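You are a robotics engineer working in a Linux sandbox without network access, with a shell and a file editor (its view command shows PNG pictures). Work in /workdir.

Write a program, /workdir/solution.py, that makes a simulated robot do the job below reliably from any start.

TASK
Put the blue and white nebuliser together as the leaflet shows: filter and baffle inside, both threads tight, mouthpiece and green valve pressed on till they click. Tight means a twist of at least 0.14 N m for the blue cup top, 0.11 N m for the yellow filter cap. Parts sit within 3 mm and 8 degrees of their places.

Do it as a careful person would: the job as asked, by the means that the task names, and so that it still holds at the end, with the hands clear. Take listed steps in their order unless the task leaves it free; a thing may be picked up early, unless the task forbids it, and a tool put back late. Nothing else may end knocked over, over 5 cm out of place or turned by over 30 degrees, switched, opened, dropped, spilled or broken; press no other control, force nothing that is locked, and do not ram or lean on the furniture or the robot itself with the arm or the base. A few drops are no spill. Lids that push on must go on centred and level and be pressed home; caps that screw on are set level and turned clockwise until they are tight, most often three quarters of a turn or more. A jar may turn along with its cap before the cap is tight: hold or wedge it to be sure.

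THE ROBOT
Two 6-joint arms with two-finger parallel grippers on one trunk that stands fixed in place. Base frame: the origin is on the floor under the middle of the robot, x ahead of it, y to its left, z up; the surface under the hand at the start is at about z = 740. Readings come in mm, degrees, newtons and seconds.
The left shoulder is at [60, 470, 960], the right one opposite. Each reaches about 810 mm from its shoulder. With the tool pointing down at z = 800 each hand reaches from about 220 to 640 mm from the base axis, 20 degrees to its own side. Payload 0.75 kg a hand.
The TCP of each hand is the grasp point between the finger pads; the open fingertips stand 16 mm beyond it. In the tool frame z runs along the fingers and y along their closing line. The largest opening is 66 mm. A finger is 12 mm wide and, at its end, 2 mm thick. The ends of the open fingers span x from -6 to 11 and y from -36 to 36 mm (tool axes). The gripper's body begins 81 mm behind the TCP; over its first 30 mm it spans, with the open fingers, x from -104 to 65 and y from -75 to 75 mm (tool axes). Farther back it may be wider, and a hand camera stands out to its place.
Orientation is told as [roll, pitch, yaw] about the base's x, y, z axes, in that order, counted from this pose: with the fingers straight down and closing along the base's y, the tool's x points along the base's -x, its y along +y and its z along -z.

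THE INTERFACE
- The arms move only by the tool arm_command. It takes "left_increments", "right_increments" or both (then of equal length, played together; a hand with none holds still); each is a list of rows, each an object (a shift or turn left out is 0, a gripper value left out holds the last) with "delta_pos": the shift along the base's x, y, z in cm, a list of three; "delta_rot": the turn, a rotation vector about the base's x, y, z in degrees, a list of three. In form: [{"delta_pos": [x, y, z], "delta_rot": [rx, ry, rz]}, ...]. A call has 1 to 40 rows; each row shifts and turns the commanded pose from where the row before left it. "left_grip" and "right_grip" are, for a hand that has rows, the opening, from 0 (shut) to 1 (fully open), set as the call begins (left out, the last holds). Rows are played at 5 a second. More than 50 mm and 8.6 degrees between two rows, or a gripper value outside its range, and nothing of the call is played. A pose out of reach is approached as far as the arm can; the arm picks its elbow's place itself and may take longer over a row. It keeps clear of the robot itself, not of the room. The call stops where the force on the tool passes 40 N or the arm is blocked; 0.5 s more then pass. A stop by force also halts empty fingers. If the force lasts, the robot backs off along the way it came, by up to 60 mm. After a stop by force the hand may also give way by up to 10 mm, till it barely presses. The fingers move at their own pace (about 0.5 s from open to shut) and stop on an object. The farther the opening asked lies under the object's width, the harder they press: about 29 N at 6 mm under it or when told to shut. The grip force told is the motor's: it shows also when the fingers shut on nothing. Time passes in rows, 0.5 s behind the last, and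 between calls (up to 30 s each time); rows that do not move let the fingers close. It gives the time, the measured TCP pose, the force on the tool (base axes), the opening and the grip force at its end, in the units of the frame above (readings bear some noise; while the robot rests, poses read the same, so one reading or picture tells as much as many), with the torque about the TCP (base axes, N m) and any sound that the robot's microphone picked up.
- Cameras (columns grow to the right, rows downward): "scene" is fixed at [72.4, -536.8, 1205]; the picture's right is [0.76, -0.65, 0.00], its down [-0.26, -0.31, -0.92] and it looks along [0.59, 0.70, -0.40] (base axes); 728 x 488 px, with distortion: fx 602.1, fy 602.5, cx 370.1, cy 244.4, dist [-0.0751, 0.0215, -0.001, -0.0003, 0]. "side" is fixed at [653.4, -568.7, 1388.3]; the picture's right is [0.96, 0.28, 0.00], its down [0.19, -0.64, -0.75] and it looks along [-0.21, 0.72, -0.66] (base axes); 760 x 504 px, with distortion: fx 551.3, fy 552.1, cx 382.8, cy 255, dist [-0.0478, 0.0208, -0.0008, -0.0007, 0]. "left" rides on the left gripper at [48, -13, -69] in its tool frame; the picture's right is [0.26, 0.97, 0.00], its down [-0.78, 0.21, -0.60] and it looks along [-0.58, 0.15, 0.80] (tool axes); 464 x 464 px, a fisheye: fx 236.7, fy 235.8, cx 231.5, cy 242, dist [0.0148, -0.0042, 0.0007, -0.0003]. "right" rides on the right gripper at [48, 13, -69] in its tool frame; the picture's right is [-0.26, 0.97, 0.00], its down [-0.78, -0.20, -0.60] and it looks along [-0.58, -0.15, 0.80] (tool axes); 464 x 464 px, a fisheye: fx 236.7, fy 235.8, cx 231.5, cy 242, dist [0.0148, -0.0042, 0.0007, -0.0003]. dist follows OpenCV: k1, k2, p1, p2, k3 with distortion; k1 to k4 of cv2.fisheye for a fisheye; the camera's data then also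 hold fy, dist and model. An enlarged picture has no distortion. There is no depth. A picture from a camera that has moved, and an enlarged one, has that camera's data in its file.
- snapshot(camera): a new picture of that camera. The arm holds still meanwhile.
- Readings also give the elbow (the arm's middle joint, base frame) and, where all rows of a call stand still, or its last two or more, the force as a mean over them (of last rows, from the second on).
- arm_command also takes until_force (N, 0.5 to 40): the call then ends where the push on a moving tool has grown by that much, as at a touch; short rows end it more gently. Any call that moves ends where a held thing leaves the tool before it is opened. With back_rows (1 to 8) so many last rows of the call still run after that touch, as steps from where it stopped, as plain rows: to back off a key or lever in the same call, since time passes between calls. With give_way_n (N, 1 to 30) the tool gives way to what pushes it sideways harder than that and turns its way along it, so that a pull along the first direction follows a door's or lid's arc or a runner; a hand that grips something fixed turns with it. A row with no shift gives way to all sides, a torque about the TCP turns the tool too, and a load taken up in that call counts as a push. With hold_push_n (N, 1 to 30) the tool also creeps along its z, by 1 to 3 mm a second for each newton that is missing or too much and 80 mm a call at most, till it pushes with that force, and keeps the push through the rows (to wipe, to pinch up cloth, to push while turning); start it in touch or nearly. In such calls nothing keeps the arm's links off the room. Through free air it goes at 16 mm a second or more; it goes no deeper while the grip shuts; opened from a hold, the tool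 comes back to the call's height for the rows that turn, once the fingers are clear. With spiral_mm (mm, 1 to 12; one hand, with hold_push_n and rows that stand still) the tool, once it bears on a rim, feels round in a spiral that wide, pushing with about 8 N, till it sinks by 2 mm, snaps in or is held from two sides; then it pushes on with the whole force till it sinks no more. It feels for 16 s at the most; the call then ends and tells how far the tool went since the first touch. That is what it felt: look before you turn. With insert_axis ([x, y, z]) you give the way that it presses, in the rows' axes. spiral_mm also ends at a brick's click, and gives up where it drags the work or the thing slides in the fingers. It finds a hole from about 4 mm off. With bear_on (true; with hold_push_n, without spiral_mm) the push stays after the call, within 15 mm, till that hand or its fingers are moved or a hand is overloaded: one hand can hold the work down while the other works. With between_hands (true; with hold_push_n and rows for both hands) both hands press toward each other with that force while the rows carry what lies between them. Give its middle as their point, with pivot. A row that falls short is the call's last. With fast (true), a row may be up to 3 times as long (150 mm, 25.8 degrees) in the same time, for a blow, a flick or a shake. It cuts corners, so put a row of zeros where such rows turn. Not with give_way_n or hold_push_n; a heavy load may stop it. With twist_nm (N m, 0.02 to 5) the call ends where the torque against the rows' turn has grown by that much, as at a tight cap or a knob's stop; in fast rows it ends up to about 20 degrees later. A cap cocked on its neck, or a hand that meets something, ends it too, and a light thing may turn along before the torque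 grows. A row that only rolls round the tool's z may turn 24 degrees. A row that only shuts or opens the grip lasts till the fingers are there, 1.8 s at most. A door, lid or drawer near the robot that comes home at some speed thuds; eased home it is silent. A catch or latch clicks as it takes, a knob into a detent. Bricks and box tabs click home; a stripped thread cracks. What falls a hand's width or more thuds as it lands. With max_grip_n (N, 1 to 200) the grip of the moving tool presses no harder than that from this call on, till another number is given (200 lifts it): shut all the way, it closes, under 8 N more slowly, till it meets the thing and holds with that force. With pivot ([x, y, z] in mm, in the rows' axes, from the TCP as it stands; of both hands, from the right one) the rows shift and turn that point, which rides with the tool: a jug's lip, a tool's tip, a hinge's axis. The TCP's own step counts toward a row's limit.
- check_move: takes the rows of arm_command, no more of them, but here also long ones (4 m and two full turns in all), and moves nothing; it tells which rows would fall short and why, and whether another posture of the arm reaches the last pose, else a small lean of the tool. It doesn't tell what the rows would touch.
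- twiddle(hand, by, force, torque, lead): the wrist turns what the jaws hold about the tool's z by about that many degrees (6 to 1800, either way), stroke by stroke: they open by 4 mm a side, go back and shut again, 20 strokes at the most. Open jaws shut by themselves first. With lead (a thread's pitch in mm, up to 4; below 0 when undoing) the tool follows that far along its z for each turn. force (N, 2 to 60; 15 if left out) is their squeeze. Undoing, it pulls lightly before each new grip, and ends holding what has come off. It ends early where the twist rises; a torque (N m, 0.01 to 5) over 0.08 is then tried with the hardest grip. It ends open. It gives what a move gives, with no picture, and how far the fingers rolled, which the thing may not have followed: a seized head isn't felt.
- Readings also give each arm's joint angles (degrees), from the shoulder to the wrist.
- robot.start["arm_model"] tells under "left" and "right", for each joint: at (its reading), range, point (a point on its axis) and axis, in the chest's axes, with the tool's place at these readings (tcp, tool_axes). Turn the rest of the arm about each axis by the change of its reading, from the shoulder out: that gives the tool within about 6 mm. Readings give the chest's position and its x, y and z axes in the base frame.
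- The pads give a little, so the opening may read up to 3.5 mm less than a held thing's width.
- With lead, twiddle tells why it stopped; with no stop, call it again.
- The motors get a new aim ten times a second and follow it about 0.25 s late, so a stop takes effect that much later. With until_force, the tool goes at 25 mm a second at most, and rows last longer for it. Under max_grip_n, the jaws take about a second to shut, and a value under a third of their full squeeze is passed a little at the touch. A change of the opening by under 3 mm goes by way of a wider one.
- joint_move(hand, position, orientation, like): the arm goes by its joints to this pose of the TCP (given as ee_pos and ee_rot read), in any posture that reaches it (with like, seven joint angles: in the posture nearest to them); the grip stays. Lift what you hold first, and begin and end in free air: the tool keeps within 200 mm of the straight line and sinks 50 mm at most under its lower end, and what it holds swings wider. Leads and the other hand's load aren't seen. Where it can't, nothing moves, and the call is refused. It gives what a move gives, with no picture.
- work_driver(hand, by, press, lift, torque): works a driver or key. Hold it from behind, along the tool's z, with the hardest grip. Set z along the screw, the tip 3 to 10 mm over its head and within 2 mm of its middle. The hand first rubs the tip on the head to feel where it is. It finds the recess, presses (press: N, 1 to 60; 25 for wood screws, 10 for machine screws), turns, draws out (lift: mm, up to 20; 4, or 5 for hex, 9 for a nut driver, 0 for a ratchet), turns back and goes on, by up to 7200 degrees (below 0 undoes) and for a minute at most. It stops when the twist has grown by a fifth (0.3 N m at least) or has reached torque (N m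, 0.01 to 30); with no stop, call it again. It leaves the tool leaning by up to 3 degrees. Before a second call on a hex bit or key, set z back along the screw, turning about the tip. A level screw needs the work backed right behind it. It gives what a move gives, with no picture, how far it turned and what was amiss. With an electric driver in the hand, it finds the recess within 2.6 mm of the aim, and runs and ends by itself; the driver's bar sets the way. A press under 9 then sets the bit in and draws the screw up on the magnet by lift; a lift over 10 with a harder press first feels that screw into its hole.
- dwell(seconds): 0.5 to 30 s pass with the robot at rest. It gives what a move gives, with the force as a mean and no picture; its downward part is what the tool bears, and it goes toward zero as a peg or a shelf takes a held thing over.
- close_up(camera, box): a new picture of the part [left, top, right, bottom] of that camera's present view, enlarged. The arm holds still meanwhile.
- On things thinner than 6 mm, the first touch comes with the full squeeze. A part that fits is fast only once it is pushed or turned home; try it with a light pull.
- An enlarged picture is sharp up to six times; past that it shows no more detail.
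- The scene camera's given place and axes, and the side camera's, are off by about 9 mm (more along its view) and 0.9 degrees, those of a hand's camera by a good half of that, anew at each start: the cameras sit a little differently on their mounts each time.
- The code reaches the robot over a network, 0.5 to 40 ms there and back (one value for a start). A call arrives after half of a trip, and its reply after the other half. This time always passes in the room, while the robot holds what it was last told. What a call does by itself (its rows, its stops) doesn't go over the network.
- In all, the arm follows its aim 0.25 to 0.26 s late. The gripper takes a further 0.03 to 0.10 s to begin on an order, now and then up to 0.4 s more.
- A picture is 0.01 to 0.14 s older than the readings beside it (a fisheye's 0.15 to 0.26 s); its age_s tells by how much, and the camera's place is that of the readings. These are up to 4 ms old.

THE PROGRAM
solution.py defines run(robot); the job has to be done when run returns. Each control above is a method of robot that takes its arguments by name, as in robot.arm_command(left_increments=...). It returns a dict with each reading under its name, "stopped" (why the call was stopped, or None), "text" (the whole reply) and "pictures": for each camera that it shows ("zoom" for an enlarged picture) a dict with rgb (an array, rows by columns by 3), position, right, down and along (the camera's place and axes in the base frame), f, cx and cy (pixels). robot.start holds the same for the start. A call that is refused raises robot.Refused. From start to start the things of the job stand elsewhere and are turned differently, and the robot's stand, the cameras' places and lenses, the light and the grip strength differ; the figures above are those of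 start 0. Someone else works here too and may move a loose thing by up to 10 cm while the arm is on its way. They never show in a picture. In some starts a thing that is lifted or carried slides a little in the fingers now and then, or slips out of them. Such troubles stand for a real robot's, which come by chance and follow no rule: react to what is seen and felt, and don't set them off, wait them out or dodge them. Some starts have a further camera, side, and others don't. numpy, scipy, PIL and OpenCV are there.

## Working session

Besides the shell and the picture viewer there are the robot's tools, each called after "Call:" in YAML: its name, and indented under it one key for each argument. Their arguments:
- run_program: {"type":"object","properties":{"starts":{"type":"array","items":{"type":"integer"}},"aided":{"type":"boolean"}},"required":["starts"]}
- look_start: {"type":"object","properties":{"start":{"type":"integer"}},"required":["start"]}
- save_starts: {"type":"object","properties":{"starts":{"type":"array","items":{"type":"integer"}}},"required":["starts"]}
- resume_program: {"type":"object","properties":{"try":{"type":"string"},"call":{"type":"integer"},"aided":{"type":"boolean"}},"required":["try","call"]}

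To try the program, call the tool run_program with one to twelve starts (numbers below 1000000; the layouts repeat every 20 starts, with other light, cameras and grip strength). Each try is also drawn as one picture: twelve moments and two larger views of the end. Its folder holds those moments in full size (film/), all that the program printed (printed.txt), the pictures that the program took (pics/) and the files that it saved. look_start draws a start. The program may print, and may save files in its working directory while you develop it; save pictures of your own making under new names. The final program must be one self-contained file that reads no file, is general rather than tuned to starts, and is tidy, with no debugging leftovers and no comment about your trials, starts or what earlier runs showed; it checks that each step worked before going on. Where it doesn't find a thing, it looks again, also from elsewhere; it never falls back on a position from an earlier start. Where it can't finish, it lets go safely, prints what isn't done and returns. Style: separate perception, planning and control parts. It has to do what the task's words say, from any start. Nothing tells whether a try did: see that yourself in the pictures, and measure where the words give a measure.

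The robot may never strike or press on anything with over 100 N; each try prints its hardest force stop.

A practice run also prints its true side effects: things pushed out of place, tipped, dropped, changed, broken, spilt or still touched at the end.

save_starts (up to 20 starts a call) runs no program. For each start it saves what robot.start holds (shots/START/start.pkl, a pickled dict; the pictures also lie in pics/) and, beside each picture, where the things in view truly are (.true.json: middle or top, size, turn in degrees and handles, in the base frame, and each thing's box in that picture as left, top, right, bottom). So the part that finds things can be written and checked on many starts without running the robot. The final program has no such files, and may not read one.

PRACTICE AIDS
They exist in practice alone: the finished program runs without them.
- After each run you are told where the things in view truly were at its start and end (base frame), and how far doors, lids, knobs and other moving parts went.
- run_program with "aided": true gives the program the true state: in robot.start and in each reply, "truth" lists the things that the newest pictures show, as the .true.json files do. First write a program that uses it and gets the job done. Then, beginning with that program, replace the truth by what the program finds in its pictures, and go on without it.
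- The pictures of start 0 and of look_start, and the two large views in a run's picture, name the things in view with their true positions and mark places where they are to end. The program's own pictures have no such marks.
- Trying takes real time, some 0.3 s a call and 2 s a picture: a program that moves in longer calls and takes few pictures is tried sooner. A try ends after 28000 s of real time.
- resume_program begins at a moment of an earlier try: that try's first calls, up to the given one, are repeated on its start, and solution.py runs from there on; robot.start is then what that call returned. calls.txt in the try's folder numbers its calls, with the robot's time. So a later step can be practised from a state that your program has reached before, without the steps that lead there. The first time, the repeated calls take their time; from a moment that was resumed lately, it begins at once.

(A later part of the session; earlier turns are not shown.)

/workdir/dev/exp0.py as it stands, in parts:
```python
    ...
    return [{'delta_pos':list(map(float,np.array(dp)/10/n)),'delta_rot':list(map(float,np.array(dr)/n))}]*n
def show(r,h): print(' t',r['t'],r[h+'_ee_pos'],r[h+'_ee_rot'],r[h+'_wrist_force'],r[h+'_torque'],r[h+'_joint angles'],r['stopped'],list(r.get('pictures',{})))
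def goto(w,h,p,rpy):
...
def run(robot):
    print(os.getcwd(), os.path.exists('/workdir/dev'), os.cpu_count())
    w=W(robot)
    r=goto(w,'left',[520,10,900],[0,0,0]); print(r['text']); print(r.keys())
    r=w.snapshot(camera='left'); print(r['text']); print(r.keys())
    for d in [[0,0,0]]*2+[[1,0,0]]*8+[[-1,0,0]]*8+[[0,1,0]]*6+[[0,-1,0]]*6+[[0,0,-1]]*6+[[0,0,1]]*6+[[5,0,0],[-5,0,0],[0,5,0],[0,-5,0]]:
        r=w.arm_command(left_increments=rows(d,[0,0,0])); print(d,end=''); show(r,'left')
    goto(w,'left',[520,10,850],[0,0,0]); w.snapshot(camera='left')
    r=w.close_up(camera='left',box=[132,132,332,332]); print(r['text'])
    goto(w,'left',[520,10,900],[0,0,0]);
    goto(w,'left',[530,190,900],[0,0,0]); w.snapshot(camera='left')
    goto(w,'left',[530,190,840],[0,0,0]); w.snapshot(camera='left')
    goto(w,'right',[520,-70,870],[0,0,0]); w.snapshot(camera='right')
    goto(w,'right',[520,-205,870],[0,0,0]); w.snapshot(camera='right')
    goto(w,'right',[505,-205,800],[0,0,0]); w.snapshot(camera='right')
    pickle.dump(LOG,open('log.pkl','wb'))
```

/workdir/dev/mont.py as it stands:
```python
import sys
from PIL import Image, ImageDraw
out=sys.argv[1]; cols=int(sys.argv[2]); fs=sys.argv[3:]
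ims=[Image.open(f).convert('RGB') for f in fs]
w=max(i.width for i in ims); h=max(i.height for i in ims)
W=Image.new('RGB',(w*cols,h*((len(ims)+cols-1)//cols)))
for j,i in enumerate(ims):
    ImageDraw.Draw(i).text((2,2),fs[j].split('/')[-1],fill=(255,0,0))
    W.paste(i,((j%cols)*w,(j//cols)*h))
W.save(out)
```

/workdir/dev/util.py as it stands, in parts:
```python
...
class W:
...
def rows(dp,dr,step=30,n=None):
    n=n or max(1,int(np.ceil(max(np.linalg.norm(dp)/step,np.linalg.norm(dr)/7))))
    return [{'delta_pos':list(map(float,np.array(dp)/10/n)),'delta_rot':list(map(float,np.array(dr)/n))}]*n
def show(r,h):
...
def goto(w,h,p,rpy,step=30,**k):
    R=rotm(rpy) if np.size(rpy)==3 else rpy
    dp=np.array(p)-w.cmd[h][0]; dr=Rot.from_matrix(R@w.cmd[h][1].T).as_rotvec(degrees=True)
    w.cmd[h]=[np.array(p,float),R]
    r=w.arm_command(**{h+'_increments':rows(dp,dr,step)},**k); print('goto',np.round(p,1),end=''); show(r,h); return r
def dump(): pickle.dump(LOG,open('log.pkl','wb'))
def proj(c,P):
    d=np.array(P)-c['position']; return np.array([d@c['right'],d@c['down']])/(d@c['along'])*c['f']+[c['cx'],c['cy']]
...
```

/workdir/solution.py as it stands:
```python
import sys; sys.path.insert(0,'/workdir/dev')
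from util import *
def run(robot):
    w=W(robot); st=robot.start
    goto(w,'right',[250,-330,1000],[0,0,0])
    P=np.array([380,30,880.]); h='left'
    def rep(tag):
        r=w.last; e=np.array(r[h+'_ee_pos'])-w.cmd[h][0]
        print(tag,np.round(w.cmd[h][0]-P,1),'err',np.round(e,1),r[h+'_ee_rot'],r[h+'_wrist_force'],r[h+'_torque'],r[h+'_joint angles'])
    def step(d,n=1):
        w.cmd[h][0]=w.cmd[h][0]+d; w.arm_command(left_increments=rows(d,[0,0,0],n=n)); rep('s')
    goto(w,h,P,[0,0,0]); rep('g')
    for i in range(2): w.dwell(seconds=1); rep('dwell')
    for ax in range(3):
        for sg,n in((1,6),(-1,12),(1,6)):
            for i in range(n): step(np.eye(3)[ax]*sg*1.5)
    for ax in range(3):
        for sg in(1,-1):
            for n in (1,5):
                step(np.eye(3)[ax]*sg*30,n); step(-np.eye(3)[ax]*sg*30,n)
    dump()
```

```bash
cd /workdir; cat > dev/kin.py <<'EOF'
import numpy as np
from scipy.spatial.transform import Rotation as Rot
R0=np.diag([-1.,1,-1])
def rotm(rpy): return Rot.from_euler('xyz',rpy,degrees=True).as_matrix()@R0
def rv(v):
    v=np.radians(v); a=np.linalg.norm(v)
    if a<1e-12: return np.eye(3)
    x,y,z=v/a; K=np.array([[0,-z,y],[z,0,-x],[-y,x,0]])
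    return np.eye(3)+np.sin(a)*K+(1-np.cos(a))*K@K
def lg(R): return Rot.from_matrix(R).as_rotvec(degrees=True)
def ortho(M):
    u,_,v=np.linalg.svd(M); return u@v
J=[0,1,3,4,5,6]
class Kin:
    def __init__(s,start,h):
        m=start['arm_model'][h]; c=np.array([0,0,960.])
        s.q0=np.array(m['at'])[J]; s.pt=np.array(m['point'])[J]+c
        s.ax=np.array(m['axis'])[J]; s.ax/=np.linalg.norm(s.ax,axis=1)[:,None]
        s.p0=np.array(m['tcp'])+c; s.R0=ortho(np.array(m['tool_axes']).T)
    def fk(s,q,full=False):
        R=np.eye(3); t=np.zeros(3); ax=[]; pt=[]
        for i in range(6):
            ax.append(R@s.ax[i]); pt.append(R@s.pt[i]+t)
            Ri=rv(s.ax[i]*(q[i]-s.q0[i])); t=t+R@(s.pt[i]-Ri@s.pt[i]); R=R@Ri
        p=R@s.p0+t; R=R@s.R0
        if not full: return p,R
        ax=np.array(ax); pt=np.array(pt)
        return p,R,np.vstack([np.cross(ax,p-pt).T*np.pi/180,ax.T]),pt
    def ik(s,p,R,q):
        q=np.array(q,float)
        for _ in range(30):
            pp,RR,Jm,_=s.fk(q,True); e=np.r_[p-pp,lg(R@RR.T)]
            d=np.linalg.solve(Jm.T@Jm+1e-3*np.eye(6),Jm.T@e); q+=d*min(1,15/ (abs(d).max()+1e-9))
            if abs(d).max()<1e-4: break
        return q
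    def joints(s,r,h):
        qr=np.array(r[h+'_joint angles'])[J]; q=qr.copy(); p=np.array(r[h+'_ee_pos']); R=rotm(r[h+'_ee_rot'])
        for _ in range(2):
            pp,RR,Jm,_=s.fk(q,True); e=np.r_[(p-pp)/0.12,lg(R@RR.T)/0.04,(qr-q)/0.04]
            A=np.vstack([Jm[:3]/0.12,Jm[3:]/0.04,np.eye(6)/0.04]); q+=np.linalg.lstsq(A,e,rcond=None)[0]
        return q
EOF
cat > /tmp/an.py <<'EOF'
import sys; sys.path.insert(0,'/workdir/dev')
from kin import *; import pickle, cv2
L=pickle.load(open('runs/005_start0/log.pkl','rb')); st=L[0][2]; h='left'; K=Kin(st,h)
p=np.array(st[h+'_ee_pos']); R=rotm(st[h+'_ee_rot']); Q=[];QC=[];E=[]
for n,k,r in L[1:]:
    if n=='arm_command' and h+'_increments' in k:
        for row in k[h+'_increments']: p=p+10*np.array(row['delta_pos']); R=rv(row['delta_rot'])@R
        q=K.joints(r,h); Q.append(q); QC.append(K.ik(p,R,q))
        pp,RR=K.fk(np.array(r[h+'_joint angles'])[J]); E.append(np.r_[pp-r[h+'_ee_pos'],lg(RR@rotm(r[h+'_ee_rot']).T)])
Q=np.array(Q);QC=np.array(QC);E=np.array(E); print(E.mean(0).round(2),E.std(0).round(2))
im=np.full((6*170,1400,3),255,np.uint8)
for j in range(6):
    c=np.median(QC[:,j]); sc=[60,30,20,60,30,60][j]
    for arr,col in((QC[:,j]-c,(0,0,255)),(Q[:,j]-c,(255,0,0)),(Q[:,j]-QC[:,j],(0,150,0))):
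        pts=np.c_[np.arange(len(arr))*14+10,j*170+85-np.clip(arr*sc,-84,84)].astype(np.int32); cv2.polylines(im,[pts],False,col,1,cv2.LINE_AA)
        for a in pts: cv2.circle(im,tuple(map(int,a)),2,col,-1)
    cv2.line(im,(0,j*170+85),(1400,j*170+85),(200,200,200)); cv2.putText(im,f'j{j} {sc}px/deg',(5,j*170+15),0,0.5,(0,0,0))
cv2.imwrite('/tmp/a.png',im)
np.set_printoptions(suppress=True,linewidth=150)
print(np.c_[np.diff(QC,axis=0),(Q-QC)[1:]][-24:].round(2))
EOF
python3 /tmp/an.py
```

```text
[ 0.06  0.03  0.02 -0.   -0.01  0.02] [0.27 0.25 0.36 0.06 0.04 0.05]
[[ -2.47   5.08  -9.48  -0.     4.41  -2.47  -0.16  -0.87   2.11  -0.33  -1.14   0.27]
 [  2.47  -5.08   9.48   0.    -4.41   2.47   0.19   1.1    0.72  -0.34  -0.55  -0.13]
 [ -2.47   5.08  -9.48  -0.     4.41  -2.47   0.21  -0.94   2.1   -0.34  -1.07   0.36]
 [  2.47  -5.08   9.48   0.    -4.41   2.47   0.01   1.21   0.6   -0.32  -0.38  -0.02]
 [  2.64  -4.08   7.47   0.    -3.39   2.64   0.32   1.54  -0.25  -0.33   0.04   0.13]
 [ -2.64   4.08  -7.47  -0.     3.39  -2.64  -0.03  -0.4    1.19  -0.34  -0.67   0.47]
 [  2.64  -4.08   7.47   0.    -3.39   2.64  -0.05   1.28   0.33  -0.34  -0.26   0.04]
 [ -2.64   4.08  -7.47  -0.     3.39  -2.64   0.16  -0.67   1.7   -0.33  -0.95   0.31]
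 [ -1.94  -5.6   10.21  -0.    -4.61  -1.95  -0.09   1.25   0.1   -0.33  -0.14   0.26]
 [  1.94   5.6  -10.21   0.     4.61   1.95   0.15  -0.75   1.52  -0.34  -0.66  -0.1 ]
 [ -1.94  -5.6   10.21  -0.    -4.61  -1.95   0.38   1.19   0.32  -0.34  -0.18   0.55]
 [  1.94   5.6  -10.21   0.     4.61   1.95   0.06  -0.56   1.43  -0.35  -0.75   0.06]
 [  1.78   7.16 -13.42   0.     6.26   1.78   0.17  -0.62   1.78  -0.33  -0.99  -0.05]
 [ -1.78  -7.16  13.42  -0.    -6.26  -1.78   0.15   1.41   0.14  -0.31  -0.25   0.5 ]
 [  1.78   7.16 -13.42   0.     6.26   1.78  -0.04  -0.6    1.53  -0.34  -0.82  -0.  ]
 [ -1.78  -7.16  13.42  -0.    -6.26  -1.78   0.36   1.15   0.62  -0.34  -0.39   0.5 ]
 [  0.    -1.19  -3.6   -0.     4.8    0.     0.36   0.69   2.14  -0.35  -1.12   0.49]
 [ -0.     1.19   3.6    0.    -4.8   -0.     0.35  -0.61   1.37  -0.35  -0.67   0.45]
 [  0.    -1.19  -3.6   -0.     4.8    0.     0.35   0.66   2.2   -0.35  -1.18   0.48]
 [ -0.     1.19   3.6    0.    -4.8   -0.     0.24  -0.63   0.69  -0.34  -0.34   0.29]
 [ -0.     1.73   2.66   0.    -4.39  -0.     0.24  -0.62   0.92  -0.34  -0.58   0.31]
 [  0.    -1.73  -2.66  -0.     4.39   0.     0.24   0.95   1.92  -0.34  -1.05   0.3 ]
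 [ -0.     1.73   2.66   0.    -4.39  -0.     0.21  -0.85   1.24  -0.35  -0.7    0.3 ]
 [  0.    -1.73  -2.66  -0.     4.39   0.     0.22   0.95   1.63  -0.36  -0.87   0.29]]
```

View /tmp/a.png

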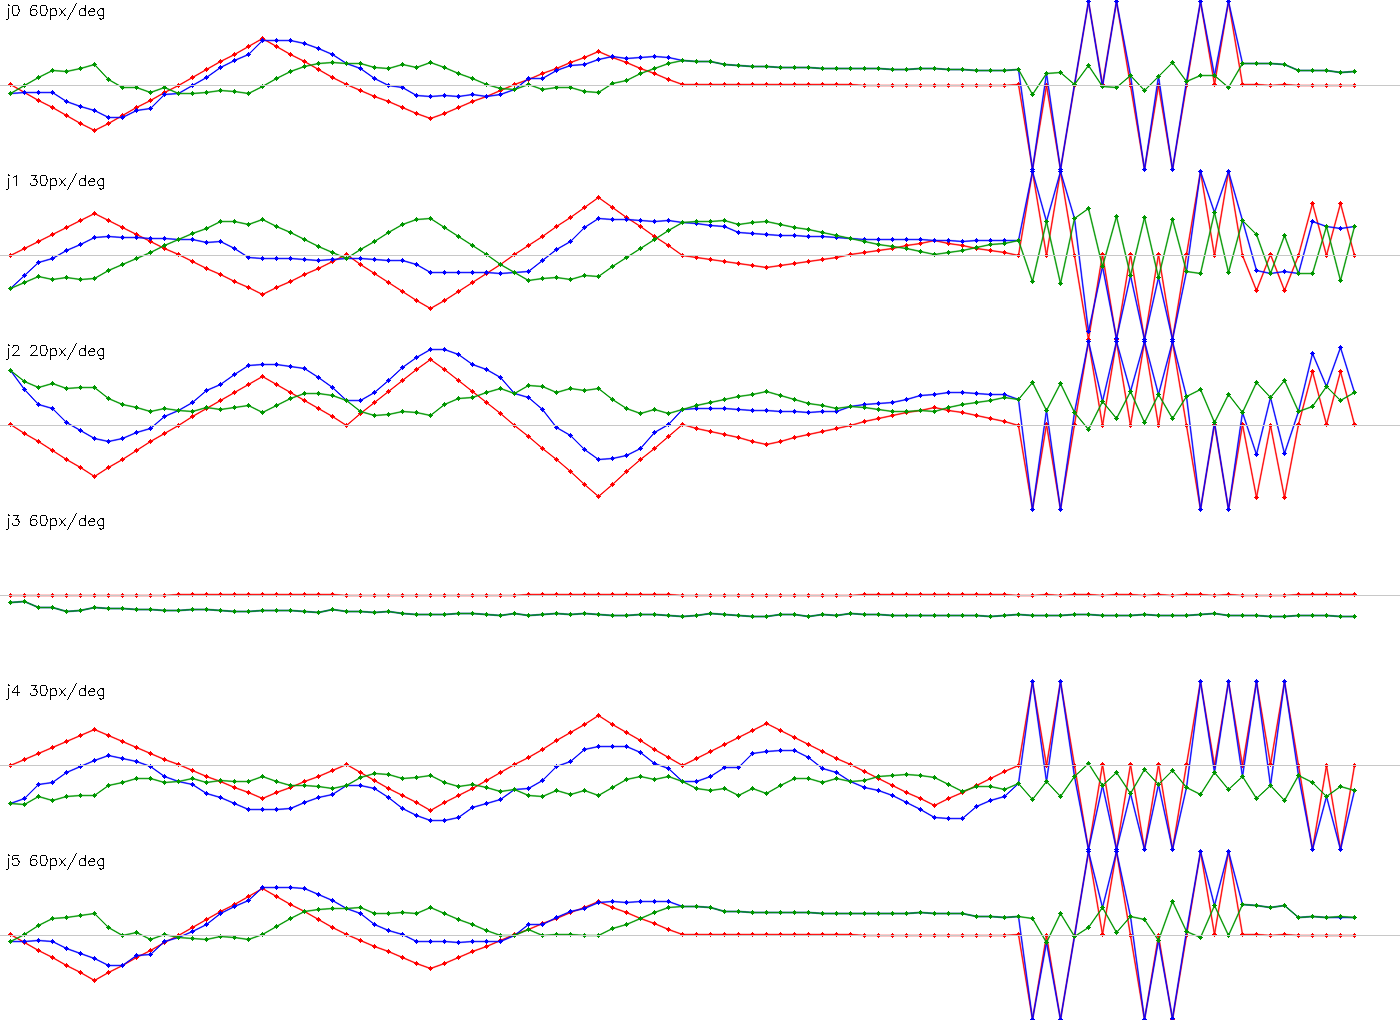

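```bash
cd /workdir; cat >> /tmp/an.py <<'EOF'
T=[];k=0
for n,kw,r in L[1:]:
    if n=='arm_command' and h+'_increments' in kw:
        _,_,Jm,_=K.fk(Q[k],True); k+=1
        T.append(Jm[:3].T@np.array(r[h+'_wrist_force'])*180/np.pi/1000+Jm[3:].T@np.array(r[h+'_torque']))
T=np.array(T)
im=np.full((400,1500,3),255,np.uint8)
for j in range(6):
    e=(Q-QC)[:,j]; A=np.c_[e,np.ones(len(e))]; c=np.linalg.lstsq(A,T[:,j],rcond=None)[0]
    print(j,'Nm/deg',c[0].round(3),'Nm/rad',(c[0]*57.3).round(1),'zero at',(-c[1]/c[0]).round(2),'res',(A@c-T[:,j]).std().round(3),'tau range',T[:,j].min().round(2),T[:,j].max().round(2))
    for a,b in zip(e,T[:,j]): cv2.circle(im,(int(j*250+125+(a-e.mean())*70),int(200-b/abs(T[:,j]).max()*180)),2,(0,0,0),-1)
cv2.imwrite('/tmp/a.png',im)
EOF
python3 /tmp/an.py | tail -6
```

```text
0 Nm/deg 0.054 Nm/rad 3.1 zero at -0.11 res 0.268 tau range -0.68 0.81
1 Nm/deg -0.194 Nm/rad -11.1 zero at 0.94 res 0.547 tau range -1.06 1.22
2 Nm/deg 1.667 Nm/rad 95.5 zero at 1.27 res 0.59 tau range -1.78 1.72
3 Nm/deg 0.176 Nm/rad 10.1 zero at -0.41 res 0.101 tau range -0.25 0.24
4 Nm/deg -2.042 Nm/rad -117.0 zero at -0.76 res 0.525 tau range -1.3 1.13
5 Nm/deg 0.02 Nm/rad 1.1 zero at 0.14 res 0.017 tau range -0.05 0.05
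```

View /tmp/a.png

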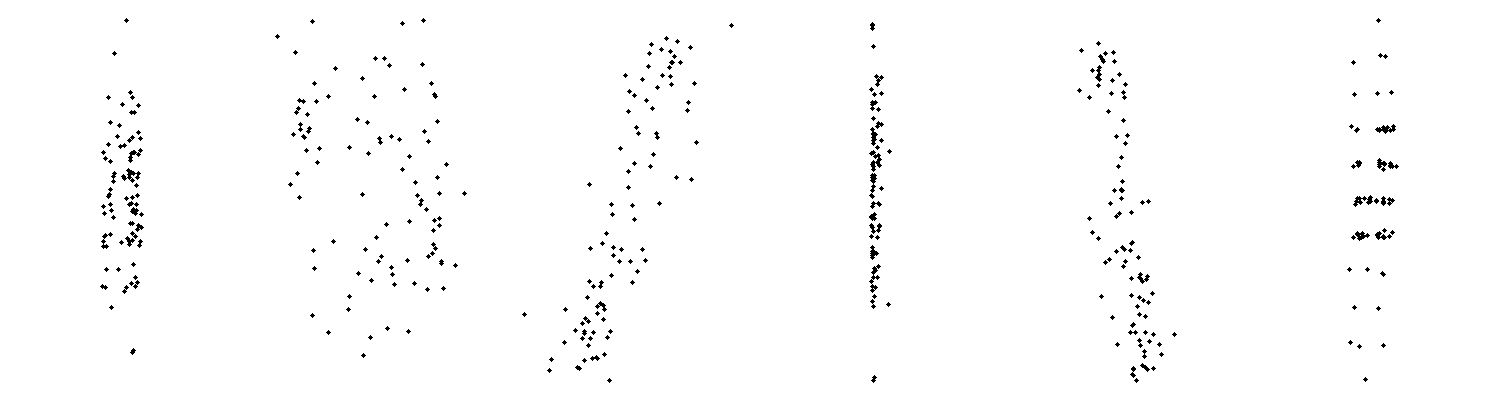

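```bash
cd /workdir
cat > dev/vis.py <<'EOF'
import numpy as np, cv2
from kin import rv, lg, ortho
def T(R=np.eye(3),p=(0,0,0)):
    M=np.eye(4); M[:3,:3]=R; M[:3,3]=p; return M
def inv(M): return T(M[:3,:3].T,-M[:3,:3].T@M[:3,3])
def app(M,P): return np.asarray(P,float)@M[:3,:3].T+M[:3,3]
class View:
    def __init__(s,pic):
        s.rgb=pic['rgb']; s.h,s.w=s.rgb.shape[:2]
        s.pose=T(ortho(np.array([pic['right'],pic['down'],pic['along']],float).T),pic['position'])
        s.f=np.array([pic['f'],pic.get('fy',pic['f'])]); s.c=np.array([pic['cx'],pic['cy']])
        s.fish=pic.get('model')=='fisheye'; s.k=pic.get('dist')
    def project(s,P):
        x,y,z=P[...,0],P[...,1],P[...,2]
        if s.fish:
            r=np.hypot(x,y)+1e-9; a=np.arctan2(r,z); b=a*a; k=s.k
            g=a*(1+b*(k[0]+b*(k[1]+b*(k[2]+b*k[3]))))/r
            return np.stack([x*g,y*g],-1)*s.f+s.c
        z=np.maximum(z,1e-3); x=x/z; y=y/z
        if s.k is not None:
            k1,k2,p1,p2,k3=s.k; r=np.minimum(x*x+y*y,2); g=1+r*(k1+r*(k2+r*k3))
            x,y=x*g+2*p1*x*y+p2*(r+2*x*x),y*g+p1*(r+2*y*y)+2*p2*x*y
        return np.stack([x,y],-1)*s.f+s.c
    def ray(s,uv):
        uv=np.asarray(uv,np.float64).reshape(-1,2); m=(uv-s.c)/s.f
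        if s.fish:
            r=np.hypot(*m.T)+1e-9; a=r.copy(); k=s.k
            for _ in range(5): b=a*a; a=r/(1+b*(k[0]+b*(k[1]+b*(k[2]+b*k[3]))))
            return np.c_[m*(np.sin(a)/r)[:,None],np.cos(a)]
        if s.k is not None: m=cv2.undistortPoints(m[:,None],np.eye(3),np.array(s.k,float))[:,0]
        d=np.c_[m,np.ones(len(m))]; return d/np.linalg.norm(d,axis=1)[:,None]
EOF
cat > /tmp/rect.py <<'EOF'
import sys; sys.path.insert(0,'/workdir/dev')
from vis import *; import pickle
def rect(v,O,ex,ey,xr,yr,sc,grid=5):
    X,Y=np.meshgrid(np.arange(xr[0],xr[1],1/sc),np.arange(yr[1],yr[0],-1/sc))
    uv=v.project(app(inv(v.pose),O+X[...,None]*ex+Y[...,None]*ey)).astype(np.float32)
    im=cv2.remap(v.rgb,uv[...,0],uv[...,1],cv2.INTER_CUBIC)
    for x in range(int(np.ceil(xr[0]/grid))*grid,xr[1],grid):
        for y in range(int(np.ceil(yr[0]/grid))*grid,yr[1],grid):
            cv2.circle(im,(int(round((x-xr[0])*sc)),int(round((yr[1]-y)*sc))),2 if x%(2*grid)==0 and y%(2*grid)==0 else 1,(255,0,0),-1)
    return im
if __name__=='__main__':
    L=pickle.load(open('runs/004_start16/log.pkl','rb')); Z=[r['pictures']['zoom'] for n,k,r in L if n=='close_up']; tr=L[0][2]['truth']
    ims=[]
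    for i in range(1,8):
        v=View(Z[i]); t=tr[i]; O=np.array(t['centre']); O[2]=744
        if i==6: O=O+[18,0,0]
        d=O-v.pose[:3,3]; d[2]=0; d/=np.linalg.norm(d); ex=np.array([d[1],-d[0],0])
        ims.append(rect(v,O,ex,np.array([0,0,1.]),(-30,30),(-15,75),7))
    ims.append(ims[0]*0)
    cv2.imwrite('/tmp/a.png',np.vstack([np.hstack(ims[:4]),np.hstack(ims[4:])])[...,::-1])
EOF
python3 /tmp/rect.py
```

```text
(no output)
```

View /tmp/a.png

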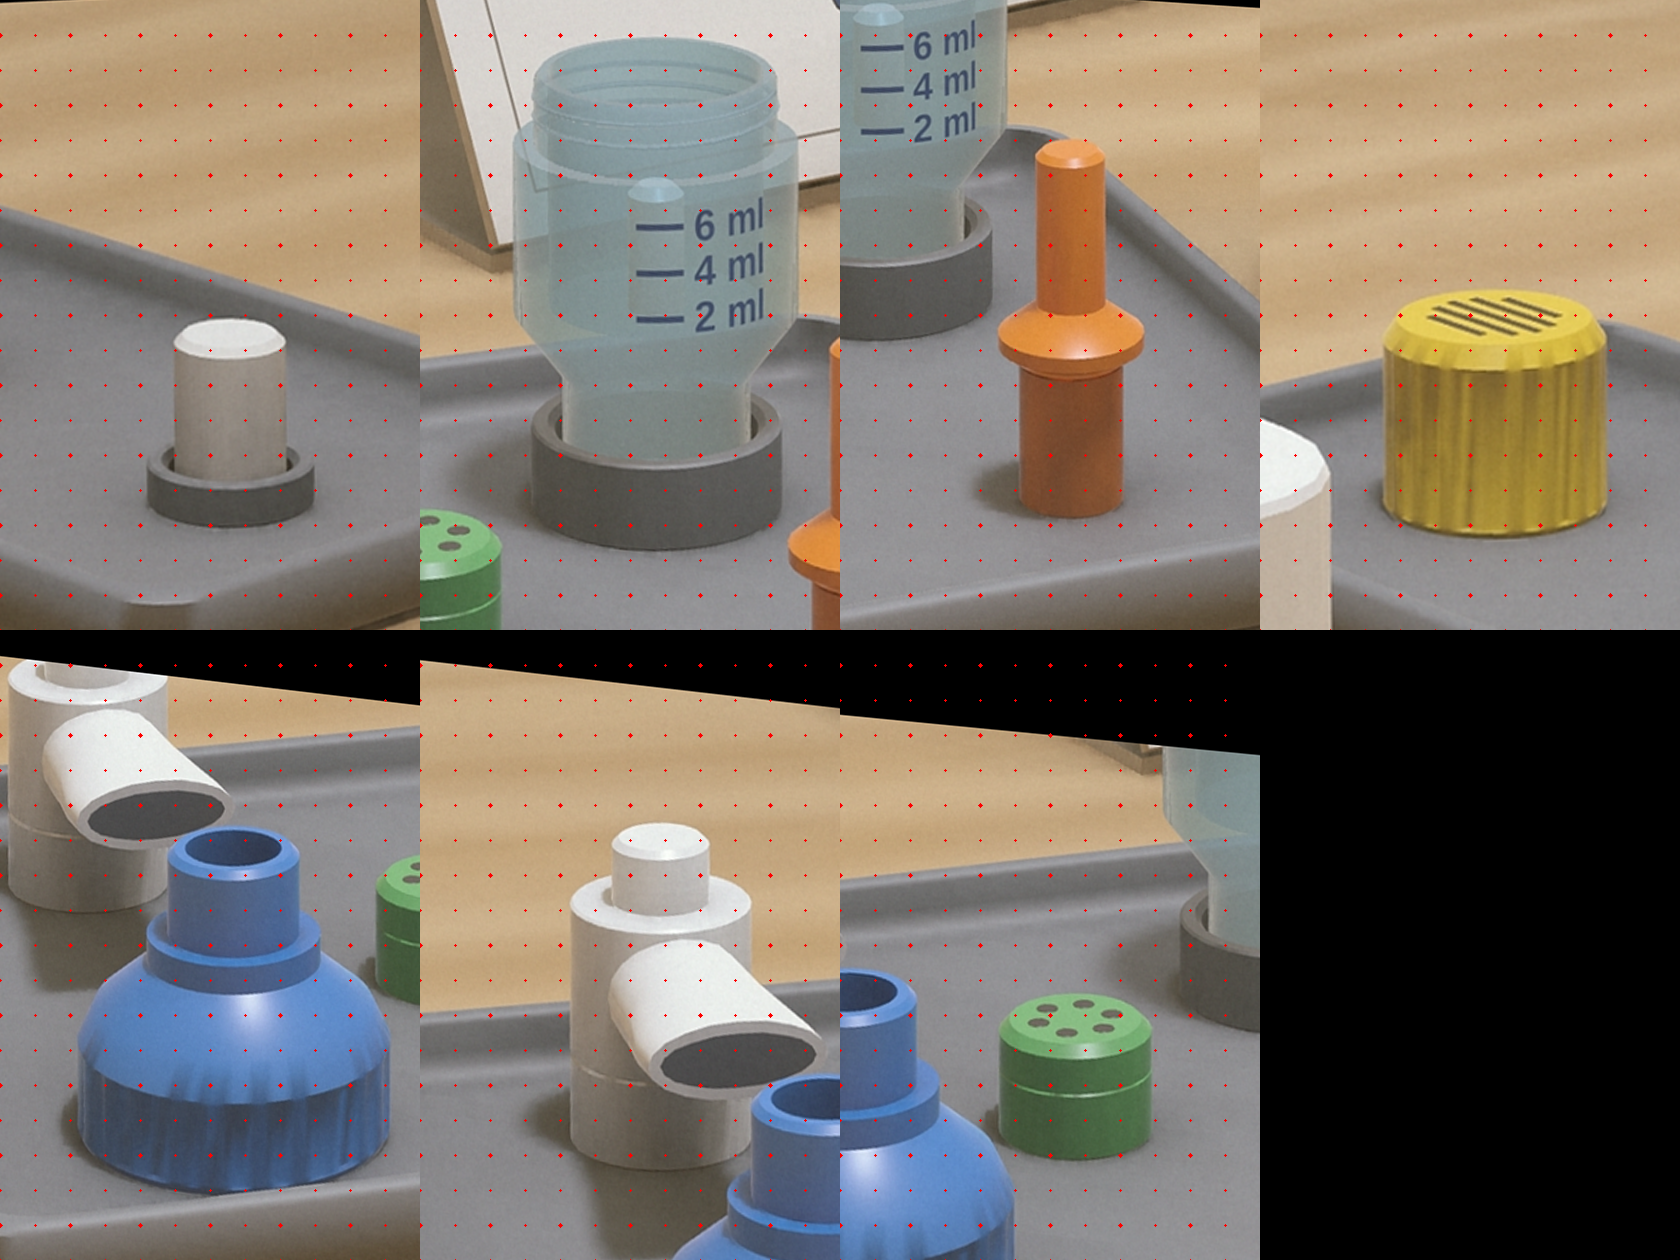

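```bash
cd /workdir; cat > solution.py <<'EOF'
import sys; sys.path.insert(0,'/workdir/dev')
from util import *
def run(robot):
    w=W(robot); st=robot.start
    for h,s in(('left',1),('right',-1)):
        goto(w,h,[300,s*300,950],[0,0,0])
    for h,s in(('left',1),('right',-1)):
        goto(w,h,[340,s*200,850],[0,0,0])
        for g in(1,0.6,0.3,0):
            r=w.arm_command(**{h+'_increments':[{}]*3,h+'_grip':g}); print(g,r[h+'_gripper_width'])
            w.snapshot(camera=h); w.close_up(camera=h,box=[122,110,342,330])
        w.arm_command(**{h+'_increments':[{}]*3,h+'_grip':1})
        for cam in('scene','side'):
            c=st['pictures'][cam]; P=np.array(w.last[h+'_ee_pos'])+[0,0,30]
            u=proj(c,P); d=70*c['f']/np.linalg.norm(P-c['position'])
            try: w.close_up(camera=cam,box=[int(u[0]-d),int(u[1]-d),int(u[0]+d),int(u[1]+d)])
            except robot.Refused as e: print(e)
        for p,r in(([400,s*50,920],[0,0,0]),([400,s*50,860],[0,0,0]),([400,s*50,860],[0,0,s*-40]),([400,s*50,860],[0,0,s*40]),([450,s*120,880],[0,0,0]),([450,s*120,880],[0,-20,0]),([450,s*120,880],[s*-15,0,0]),([500,s*200,850],[0,0,0]),([560,s*220,850],[0,0,0]),([450,s*200,950],[0,0,0])):
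            goto(w,h,p,r); w.arm_command(**{h+'_increments':[{}]}); w.snapshot(camera=h)
        goto(w,h,[300,s*300,950],[0,0,0])
    dump()
EOF
```

```text
(no output)
```

Call:
run_program:
  starts: [16,6,3]
  aided: true

```text
start 16: the program ran to its end; ended at 70 s after 96 calls; force stops 0; side effects: none; picture: runs/006_start16/film.png
truly, at the start (base frame, mm): nebuliser compressor middle [519.0, -3.0, 776.0], turned -92.0 degrees; white air filter middle [505.0, -205.0, 756.0], turned -90.0 degrees; medicine cup middle [585.0, 147.0, 775.0], turned -90.0 degrees; orange baffle middle [503.0, 147.0, 769.0], turned -90.0 degrees; yellow filter cap middle [585.0, -205.0, 757.0], turned -90.0 degrees; blue cup top middle [503.0, 240.0, 764.0], turned -90.0 degrees; white mouthpiece middle [580.0, 240.0, 765.0], turned -90.0 degrees; green valve cap middle [545.0, 195.0, 752.0], turned -90.0 degrees; air filter tray middle [545.0, -205.0, 746.0], turned -90.0 degrees; nebuliser parts tray middle [545.0, 195.0, 748.0], turned -90.0 degrees
truly, at the end (base frame, mm): nebuliser compressor middle [465.0, -4.0, 776.0], turned -90.0 degrees; white air filter middle [505.0, -205.0, 756.0], turned -90.0 degrees; medicine cup middle [585.0, 147.0, 775.0], turned -90.0 degrees; orange baffle middle [503.0, 147.0, 769.0], turned -90.0 degrees; yellow filter cap middle [585.0, -205.0, 757.0], turned -90.0 degrees; blue cup top middle [503.0, 240.0, 764.0], turned -90.0 degrees; white mouthpiece middle [580.0, 240.0, 765.0], turned -90.0 degrees; green valve cap middle [545.0, 195.0, 752.0], turned -90.0 degrees; air filter tray middle [545.0, -205.0, 746.0], turned -90.0 degrees; nebuliser parts tray middle [545.0, 195.0, 748.0],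 turned -90.0 degrees
0.04] 65.7 0.1 None []
goto [400  50 860] t 21.7 [398.3, 53.7, 858.3] [0.4, -0.6, 39.7] [-2.2, 3.0, -0.6] [-0.04, -0.05, 0.01] 65.7 0.1 None []
goto [450 120 880] t 24.1 [446.7, 123.5, 867.8] [0.8, 0.8, 0.2] [3.5, -3.3, -0.7] [0.0, -0.02, -0.07] 65.7 0.0 None []
goto [450 120 880] t 26.0 [447.1, 122.9, 869.0] [0.6, -18.9, -0.3] [2.0, -3.6, -1.4] [0.05, 0.06, 0.04] 65.7 0.0 None []
goto [450 120 880] t 28.0 [448.3, 123.3, 879.9] [-15.0, -0.4, 0.4] [-2.5, 1.5, 0.8] [-0.02, -0.08, 0.03] 65.7 0.0 None []
goto [500 200 850] t 30.0 [496.9, 202.4, 850.2] [-0.7, 0.2, 0.4] [-3.8, 1.7, -0.5] [-0.07, -0.08, 0.03] 65.7 0.0 None []
goto [560 220 850] t 31.9 [555.4, 222.5, 848.6] [-0.5, 0.3, 0.1] [-4.2, 2.5, 0.0] [-0.02, -0.05, -0.03] 65.7 0.1 None []
goto [450 200 950] t 34.1 [449.4, 198.9, 943.9] [-0.1, 0.7, -0.4] [2.8, -1.5, 0.6] [-0.1, -0.08, 0.02] 65.7 0.1 None []
goto [300 300 950] t 36.7 [299.3, 301.3, 952.0] [-0.2, 0.4, -0.2] [1.3, -1.0, 0.7] [0.0, 0.09, -0.03] 65.7 0.0 None []
goto [ 340 -200  850] t 38.2 [337.2, -204.4, 854.2] [0.2, 0.5, 0.0] [-2.0, -0.5, 1.0] [-0.07, 0.08, -0.01] 66.0 0.1 None []
1 66.0
0.6 40.0
0.3 20.0
0 0.0
goto [400 -50 920] t 46.6 [398.4, -51.4, 917.8] [0.3, 0.1, 0.1] [-3.5, -3.9, -0.3] [0.06, -0.07, -0.01] 66.0 0.1 None []
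goto [400 -50 860] t 48.3 [399.3, -50.9, 862.9] [0.4, -0.2, 0.0] [0.4, 0.5, 1.7] [-0.06, 0.12, 0.02] 66.0 0.1 None []
goto [400 -50 860] t 50.7 [398.4, -50.9, 859.2] [0.7, 0.2, 39.8] [-2.1, -2.0, 0.2] [0.07, -0.04, -0.02] 66.0 0.1 None []
goto [400 -50 860] t 54.4 [400.0, -53.3, 859.1] [-0.3, -0.6, -39.9] [-3.0, -4.2, -0.1] [0.07, -0.09, 0.01] 66.0 0.1 None []
goto [ 450 -120  880] t 56.8 [447.4, -121.1, 866.5] [-0.7, 1.0, -0.4] [2.0, 2.1, -2.2] [0.07, -0.07, -0.01] 66.0 0.0 None []
goto [ 450 -120  880] t 58.6 [446.9, -121.5, 868.7] [-0.5, -18.7, 0.2] [3.2, 1.9, -1.6] [-0.03, 0.1, -0.04] 66.0 0.1 None []
goto [ 450 -120  880] t 60.7 [448.0, -123.1, 879.9] [14.9, -0.4, -0.1] [-2.5, -1.1, 0.2] [0.05, -0.08, -0.03] 66.0 0.1 None []
goto [ 500 -200  850] t 62.8 [497.0, -202.4, 850.2] [0.5, 0.2, -0.2] [-2.9, -3.3, -0.3] [0.11, -0.04, -0.02] 66.0 0.0 None []
goto [ 560 -220  850] t 64.6 [557.0, -221.7, 848.9] [0.4, 0.3, -0.4] [-3.7, -2.6, 0.1] [0.07, -0.07, -0.06] 66.0 0.1 None []
goto [ 450 -200  950] t 66.9 [451.0, -198.2, 940.6] [-0.1, 0.8, 0.0] [3.3, 3.1, 0.3] [0.09, -0.08, 0.01] 66.0 0.1 None []
goto [ 300 -300  950] t 69.5 [301.2, -299.5, 951.8] [0.1, 0.6, -0.3] [3.0, 1.1, -0.2] [-0.03, 0.08, -0.01] 66.0 0.1 None []

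start 6: the program ran to its end; ended at 70 s after 96 calls; force stops 0; side effects: none; picture: runs/006_start6/film.png
truly, at the start (base frame, mm): nebuliser compressor middle [564.0, -37.0, 776.0], turned -81.0 degrees; white air filter middle [505.0, -205.0, 756.0], turned -90.0 degrees; medicine cup middle [585.0, 147.0, 775.0], turned -90.0 degrees; orange baffle middle [503.0, 147.0, 769.0], turned -90.0 degrees; yellow filter cap middle [585.0, -205.0, 757.0], turned -90.0 degrees; blue cup top middle [503.0, 240.0, 764.0], turned -90.0 degrees; white mouthpiece middle [580.0, 240.0, 765.0], turned -90.0 degrees; green valve cap middle [545.0, 195.0, 752.0], turned -90.0 degrees; nebuliser parts tray middle [545.0, 195.0, 748.0], turned -90.0 degrees; air filter tray middle [545.0, -205.0, 746.0], turned -90.0 degrees
truly, at the end (base frame, mm): nebuliser compressor middle [564.0, -37.0, 776.0], turned -81.0 degrees; white air filter middle [505.0, -205.0, 756.0], turned -90.0 degrees; medicine cup middle [585.0, 147.0, 775.0], turned -90.0 degrees; orange baffle middle [503.0, 147.0, 769.0], turned -90.0 degrees; yellow filter cap middle [585.0, -205.0, 757.0], turned -90.0 degrees; blue cup top middle [503.0, 240.0, 764.0], turned -90.0 degrees; white mouthpiece middle [580.0, 240.0, 765.0], turned -90.0 degrees; green valve cap middle [545.0, 195.0, 752.0], turned -90.0 degrees; air filter tray middle [545.0, -205.0, 746.0], turned -90.0 degrees; nebuliser parts tray middle [545.0, 195.0, 748.0], turned -90.0 degrees
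4, -0.04] 65.8 0.1 None []
goto [400  50 860] t 21.9 [399.0, 52.8, 858.6] [0.2, -0.6, 39.9] [-2.4, 2.8, -0.7] [-0.06, -0.02, 0.03] 65.8 0.1 None []
goto [450 120 880] t 24.4 [448.3, 122.3, 868.4] [0.4, 0.8, 0.2] [4.3, -4.1, -0.5] [-0.04, -0.08, -0.03] 65.8 0.0 None []
goto [450 120 880] t 26.3 [447.8, 121.9, 870.1] [0.7, -18.8, -0.2] [2.7, -4.4, -1.1] [0.04, 0.02, 0.02] 65.8 0.1 None []
goto [450 120 880] t 28.3 [447.9, 123.6, 880.2] [-14.9, -0.1, 0.3] [-3.2, 2.1, -0.3] [-0.05, -0.06, 0.0] 65.8 0.0 None []
goto [500 200 850] t 30.4 [495.1, 201.0, 852.6] [-0.8, 0.5, 0.4] [-4.4, 2.5, 0.6] [-0.09, -0.06, 0.02] 65.8 0.1 None []
goto [560 220 850] t 32.3 [555.3, 221.6, 848.7] [-0.7, 0.6, 0.3] [-6.3, 2.9, -0.3] [0.0, -0.03, 0.01] 65.8 0.1 None []
goto [450 200 950] t 34.5 [450.6, 200.0, 943.1] [-0.1, 0.7, -0.4] [3.7, -2.4, -0.3] [-0.08, -0.06, 0.0] 65.8 0.0 None []
goto [300 300 950] t 37.2 [300.6, 298.9, 953.6] [-0.3, 0.4, -0.2] [2.4, -1.3, -0.4] [0.03, 0.12, -0.02] 65.8 0.0 None []
goto [ 340 -200  850] t 38.7 [337.0, -205.3, 852.9] [-0.1, 0.1, 0.1] [-2.5, -1.5, 0.7] [-0.06, 0.07, -0.05] 66.0 0.0 None []
1 66.0
0.6 40.0
0.3 20.0
0 0.0
goto [400 -50 920] t 47.3 [396.6, -51.7, 920.6] [0.1, -0.1, 0.2] [-4.4, -4.1, -0.8] [0.03, -0.01, -0.01] 66.0 0.1 None []
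goto [400 -50 860] t 48.9 [399.7, -48.5, 864.8] [0.5, -0.5, 0.1] [0.3, 0.3, 0.6] [-0.05, 0.04, 0.02] 66.0 0.0 None []
goto [400 -50 860] t 51.4 [396.9, -50.1, 859.4] [0.7, 0.2, 39.9] [1.3, 0.8, 1.5] [-0.08, 0.02, 0.02] 66.0 0.1 None []
goto [400 -50 860] t 55.1 [398.0, -53.8, 856.9] [-0.6, -0.6, -39.8] [-3.2, -3.5, 0.5] [0.04, -0.02, 0.01] 66.0 0.1 None []
goto [ 450 -120  880] t 57.5 [448.4, -120.3, 868.7] [-0.5, 0.5, -0.2] [4.5, 3.6, -1.0] [0.09, -0.04, 0.02] 66.0 0.1 None []
goto [ 450 -120  880] t 59.5 [446.9, -121.6, 870.2] [-0.9, -19.2, 0.4] [3.9, 3.7, -1.7] [-0.04, 0.07, -0.05] 66.0 0.0 None []
goto [ 450 -120  880] t 61.6 [446.1, -123.5, 879.2] [14.9, -0.1, -0.2] [-3.5, -2.4, 0.0] [0.03, -0.07, -0.01] 66.0 0.1 None []
goto [ 500 -200  850] t 63.6 [493.4, -201.2, 850.6] [0.5, 0.1, 0.0] [-4.6, -1.4, -0.1] [0.04, -0.05, -0.01] 66.0 0.1 None []
goto [ 560 -220  850] t 65.5 [556.1, -221.3, 849.8] [0.4, 0.1, -0.3] [-6.1, -1.4, 0.6] [0.02, -0.03, -0.03] 66.0 0.1 None []
goto [ 450 -200  950] t 67.8 [448.5, -197.2, 944.1] [0.1, 0.3, 0.2] [3.4, 2.8, -0.5] [0.11, -0.08, -0.02] 66.0 0.1 None []
goto [ 300 -300  950] t 70.4 [301.2, -299.8, 953.6] [0.3, 0.0, 0.0] [2.2, 2.6, 0.9] [0.0, 0.09, -0.04] 66.0 0.0 None []

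start 3: the program ran to its end; ended at 72 s after 96 calls; force stops 0; side effects: none; picture: runs/006_start3/film.png
truly, at the start (base frame, mm): nebuliser compressor middle [525.0, -7.0, 776.0], turned -87.0 degrees; white air filter middle [505.0, -205.0, 756.0], turned -90.0 degrees; medicine cup middle [591.0, 153.0, 775.0], turned -91.0 degrees; orange baffle middle [509.0, 155.0, 769.0], turned -91.0 degrees; yellow filter cap middle [585.0, -205.0, 757.0], turned -90.0 degrees; blue cup top middle [511.0, 248.0, 764.0], turned -91.0 degrees; white mouthpiece middle [588.0, 246.0, 765.0], turned -91.0 degrees; green valve cap middle [552.0, 202.0, 752.0], turned -91.0 degrees; air filter tray middle [545.0, -205.0, 746.0], turned -90.0 degrees; nebuliser parts tray middle [552.0, 202.0, 748.0], turned -91.0 degrees
truly, at the end (base frame, mm): nebuliser compressor middle [525.0, -7.0, 776.0], turned -87.0 degrees; white air filter middle [505.0, -205.0, 756.0], turned -90.0 degrees; medicine cup middle [591.0, 153.0, 775.0], turned -91.0 degrees; orange baffle middle [509.0, 155.0, 769.0], turned -91.0 degrees; yellow filter cap middle [585.0, -205.0, 757.0], turned -90.0 degrees; blue cup top middle [511.0, 248.0, 764.0], turned -91.0 degrees; white mouthpiece middle [588.0, 246.0, 765.0], turned -91.0 degrees; green valve cap middle [552.0, 202.0, 752.0], turned -91.0 degrees; air filter tray middle [545.0, -205.0, 746.0], turned -90.0 degrees; nebuliser parts tray middle [552.0, 202.0, 748.0], turned -91.0 degrees
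-0.06, -0.01] 65.9 0.1 None []
goto [400  50 860] t 21.5 [399.2, 52.3, 858.6] [0.2, -0.5, 39.9] [-1.1, 1.9, 0.0] [-0.03, 0.0, 0.0] 65.9 0.0 None []
goto [450 120 880] t 24.0 [448.4, 121.2, 865.8] [0.9, 0.8, 0.3] [4.4, -4.0, -1.1] [-0.03, -0.02, 0.04] 65.9 0.1 None []
goto [450 120 880] t 25.9 [447.7, 122.0, 867.4] [0.8, -19.0, -0.4] [2.1, -3.5, -2.0] [0.04, 0.05, 0.04] 65.9 0.0 None []
goto [450 120 880] t 28.1 [448.0, 122.9, 879.1] [-14.8, -0.5, 0.4] [-3.2, 1.2, 0.3] [-0.03, -0.16, -0.04] 65.9 0.0 None []
goto [500 200 850] t 30.2 [497.1, 201.3, 850.9] [-0.7, 0.1, 0.4] [-4.0, 2.5, 0.3] [-0.03, -0.08, 0.02] 65.9 0.1 None []
goto [560 220 850] t 32.1 [555.9, 220.4, 848.2] [-0.5, 0.1, 0.5] [-4.9, 2.0, 0.2] [-0.06, -0.05, 0.01] 65.9 0.0 None []
goto [450 200 950] t 34.5 [450.9, 198.3, 942.7] [0.0, 0.7, 0.0] [3.6, -2.4, -0.7] [-0.06, -0.06, 0.02] 65.9 0.1 None []
goto [300 300 950] t 37.2 [301.6, 299.8, 950.2] [-0.2, 0.4, 0.2] [1.8, -1.6, 1.1] [0.04, 0.08, -0.02] 65.9 0.0 None []
goto [ 340 -200  850] t 38.7 [336.9, -205.1, 853.1] [-0.1, 0.0, -0.1] [-2.1, -2.2, 1.1] [-0.05, 0.04, 0.02] 65.9 0.0 None []
1 65.9
0.6 40.0
0.3 20.0
0 0.0
goto [400 -50 920] t 47.6 [399.9, -52.9, 920.2] [0.0, -0.2, -0.2] [-3.7, -3.9, -0.3] [0.09, -0.05, 0.01] 65.9 0.0 None []
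goto [400 -50 860] t 49.4 [401.6, -50.6, 865.3] [0.3, -0.5, -0.2] [0.7, 0.8, 0.9] [-0.01, 0.06, 0.01] 65.9 0.1 None []
goto [400 -50 860] t 51.9 [398.9, -50.8, 860.1] [0.5, 0.1, 39.5] [-1.7, -2.3, 0.9] [0.03, 0.04, 0.01] 65.9 0.1 None []
goto [400 -50 860] t 55.6 [399.6, -52.8, 860.0] [-0.4, -0.8, -40.1] [-3.6, -2.2, 0.0] [0.08, -0.01, 0.01] 65.9 0.0 None []
goto [ 450 -120  880] t 58.1 [449.6, -120.6, 867.9] [-0.8, 0.4, -0.3] [3.8, 3.2, -0.7] [0.01, -0.09, -0.01] 65.9 0.1 None []
goto [ 450 -120  880] t 60.1 [447.4, -121.0, 869.7] [-0.6, -19.2, 0.2] [3.9, 3.2, -1.2] [-0.01, 0.03, -0.04] 65.9 0.1 None []
goto [ 450 -120  880] t 62.2 [448.4, -123.1, 880.2] [14.8, -0.5, -0.3] [-4.0, -3.0, -0.3] [0.01, -0.05, 0.01] 65.9 0.1 None []
goto [ 500 -200  850] t 64.5 [497.0, -201.1, 849.6] [0.5, 0.1, -0.4] [-2.7, -1.5, 0.1] [0.08, -0.04, -0.02] 65.9 0.1 None []
goto [ 560 -220  850] t 66.4 [556.4, -221.6, 847.8] [0.3, 0.0, -0.1] [-5.0, -2.6, 0.0] [0.04, -0.04, -0.03] 65.9 0.1 None []
goto [ 450 -200  950] t 68.8 [451.5, -197.6, 940.2] [-0.1, 0.5, 0.1] [2.7, 2.6, 0.1] [0.09, -0.05, 0.0] 65.9 0.1 None []
goto [ 300 -300  950] t 71.5 [300.6, -300.9, 950.7] [0.1, 0.2, -0.1] [1.9, 1.3, 0.8] [-0.02, 0.07, 0.0] 65.9 0.1 None []
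```

```bash
cd /workdir; sed -i 's/^LOG=\[\]/LOG=[]\nimport builtins\ndef print(*a,**k):\n    with open("log.txt","a") as f: builtins.print(*a,**k,file=f)/' dev/util.py; cd runs/006_start16/pics; ls *zoom.png | tr '\n' ' '; Z=($(ls *zoom.png)); python3 ../../../dev/mont.py /tmp/a.png 4 ${Z[0]} ${Z[1]} ${Z[2]} ${Z[3]}; python3 ../../../dev/mont.py /tmp/b.png 2 ${Z[4]} ${Z[5]} ${Z[10]} ${Z[11]}
```

```text
007_zoom.png 010_zoom.png 013_zoom.png 017_zoom.png 019_zoom.png 020_zoom.png 060_zoom.png 063_zoom.png 066_zoom.png 069_zoom.png 072_zoom.png 073_zoom.png 
```

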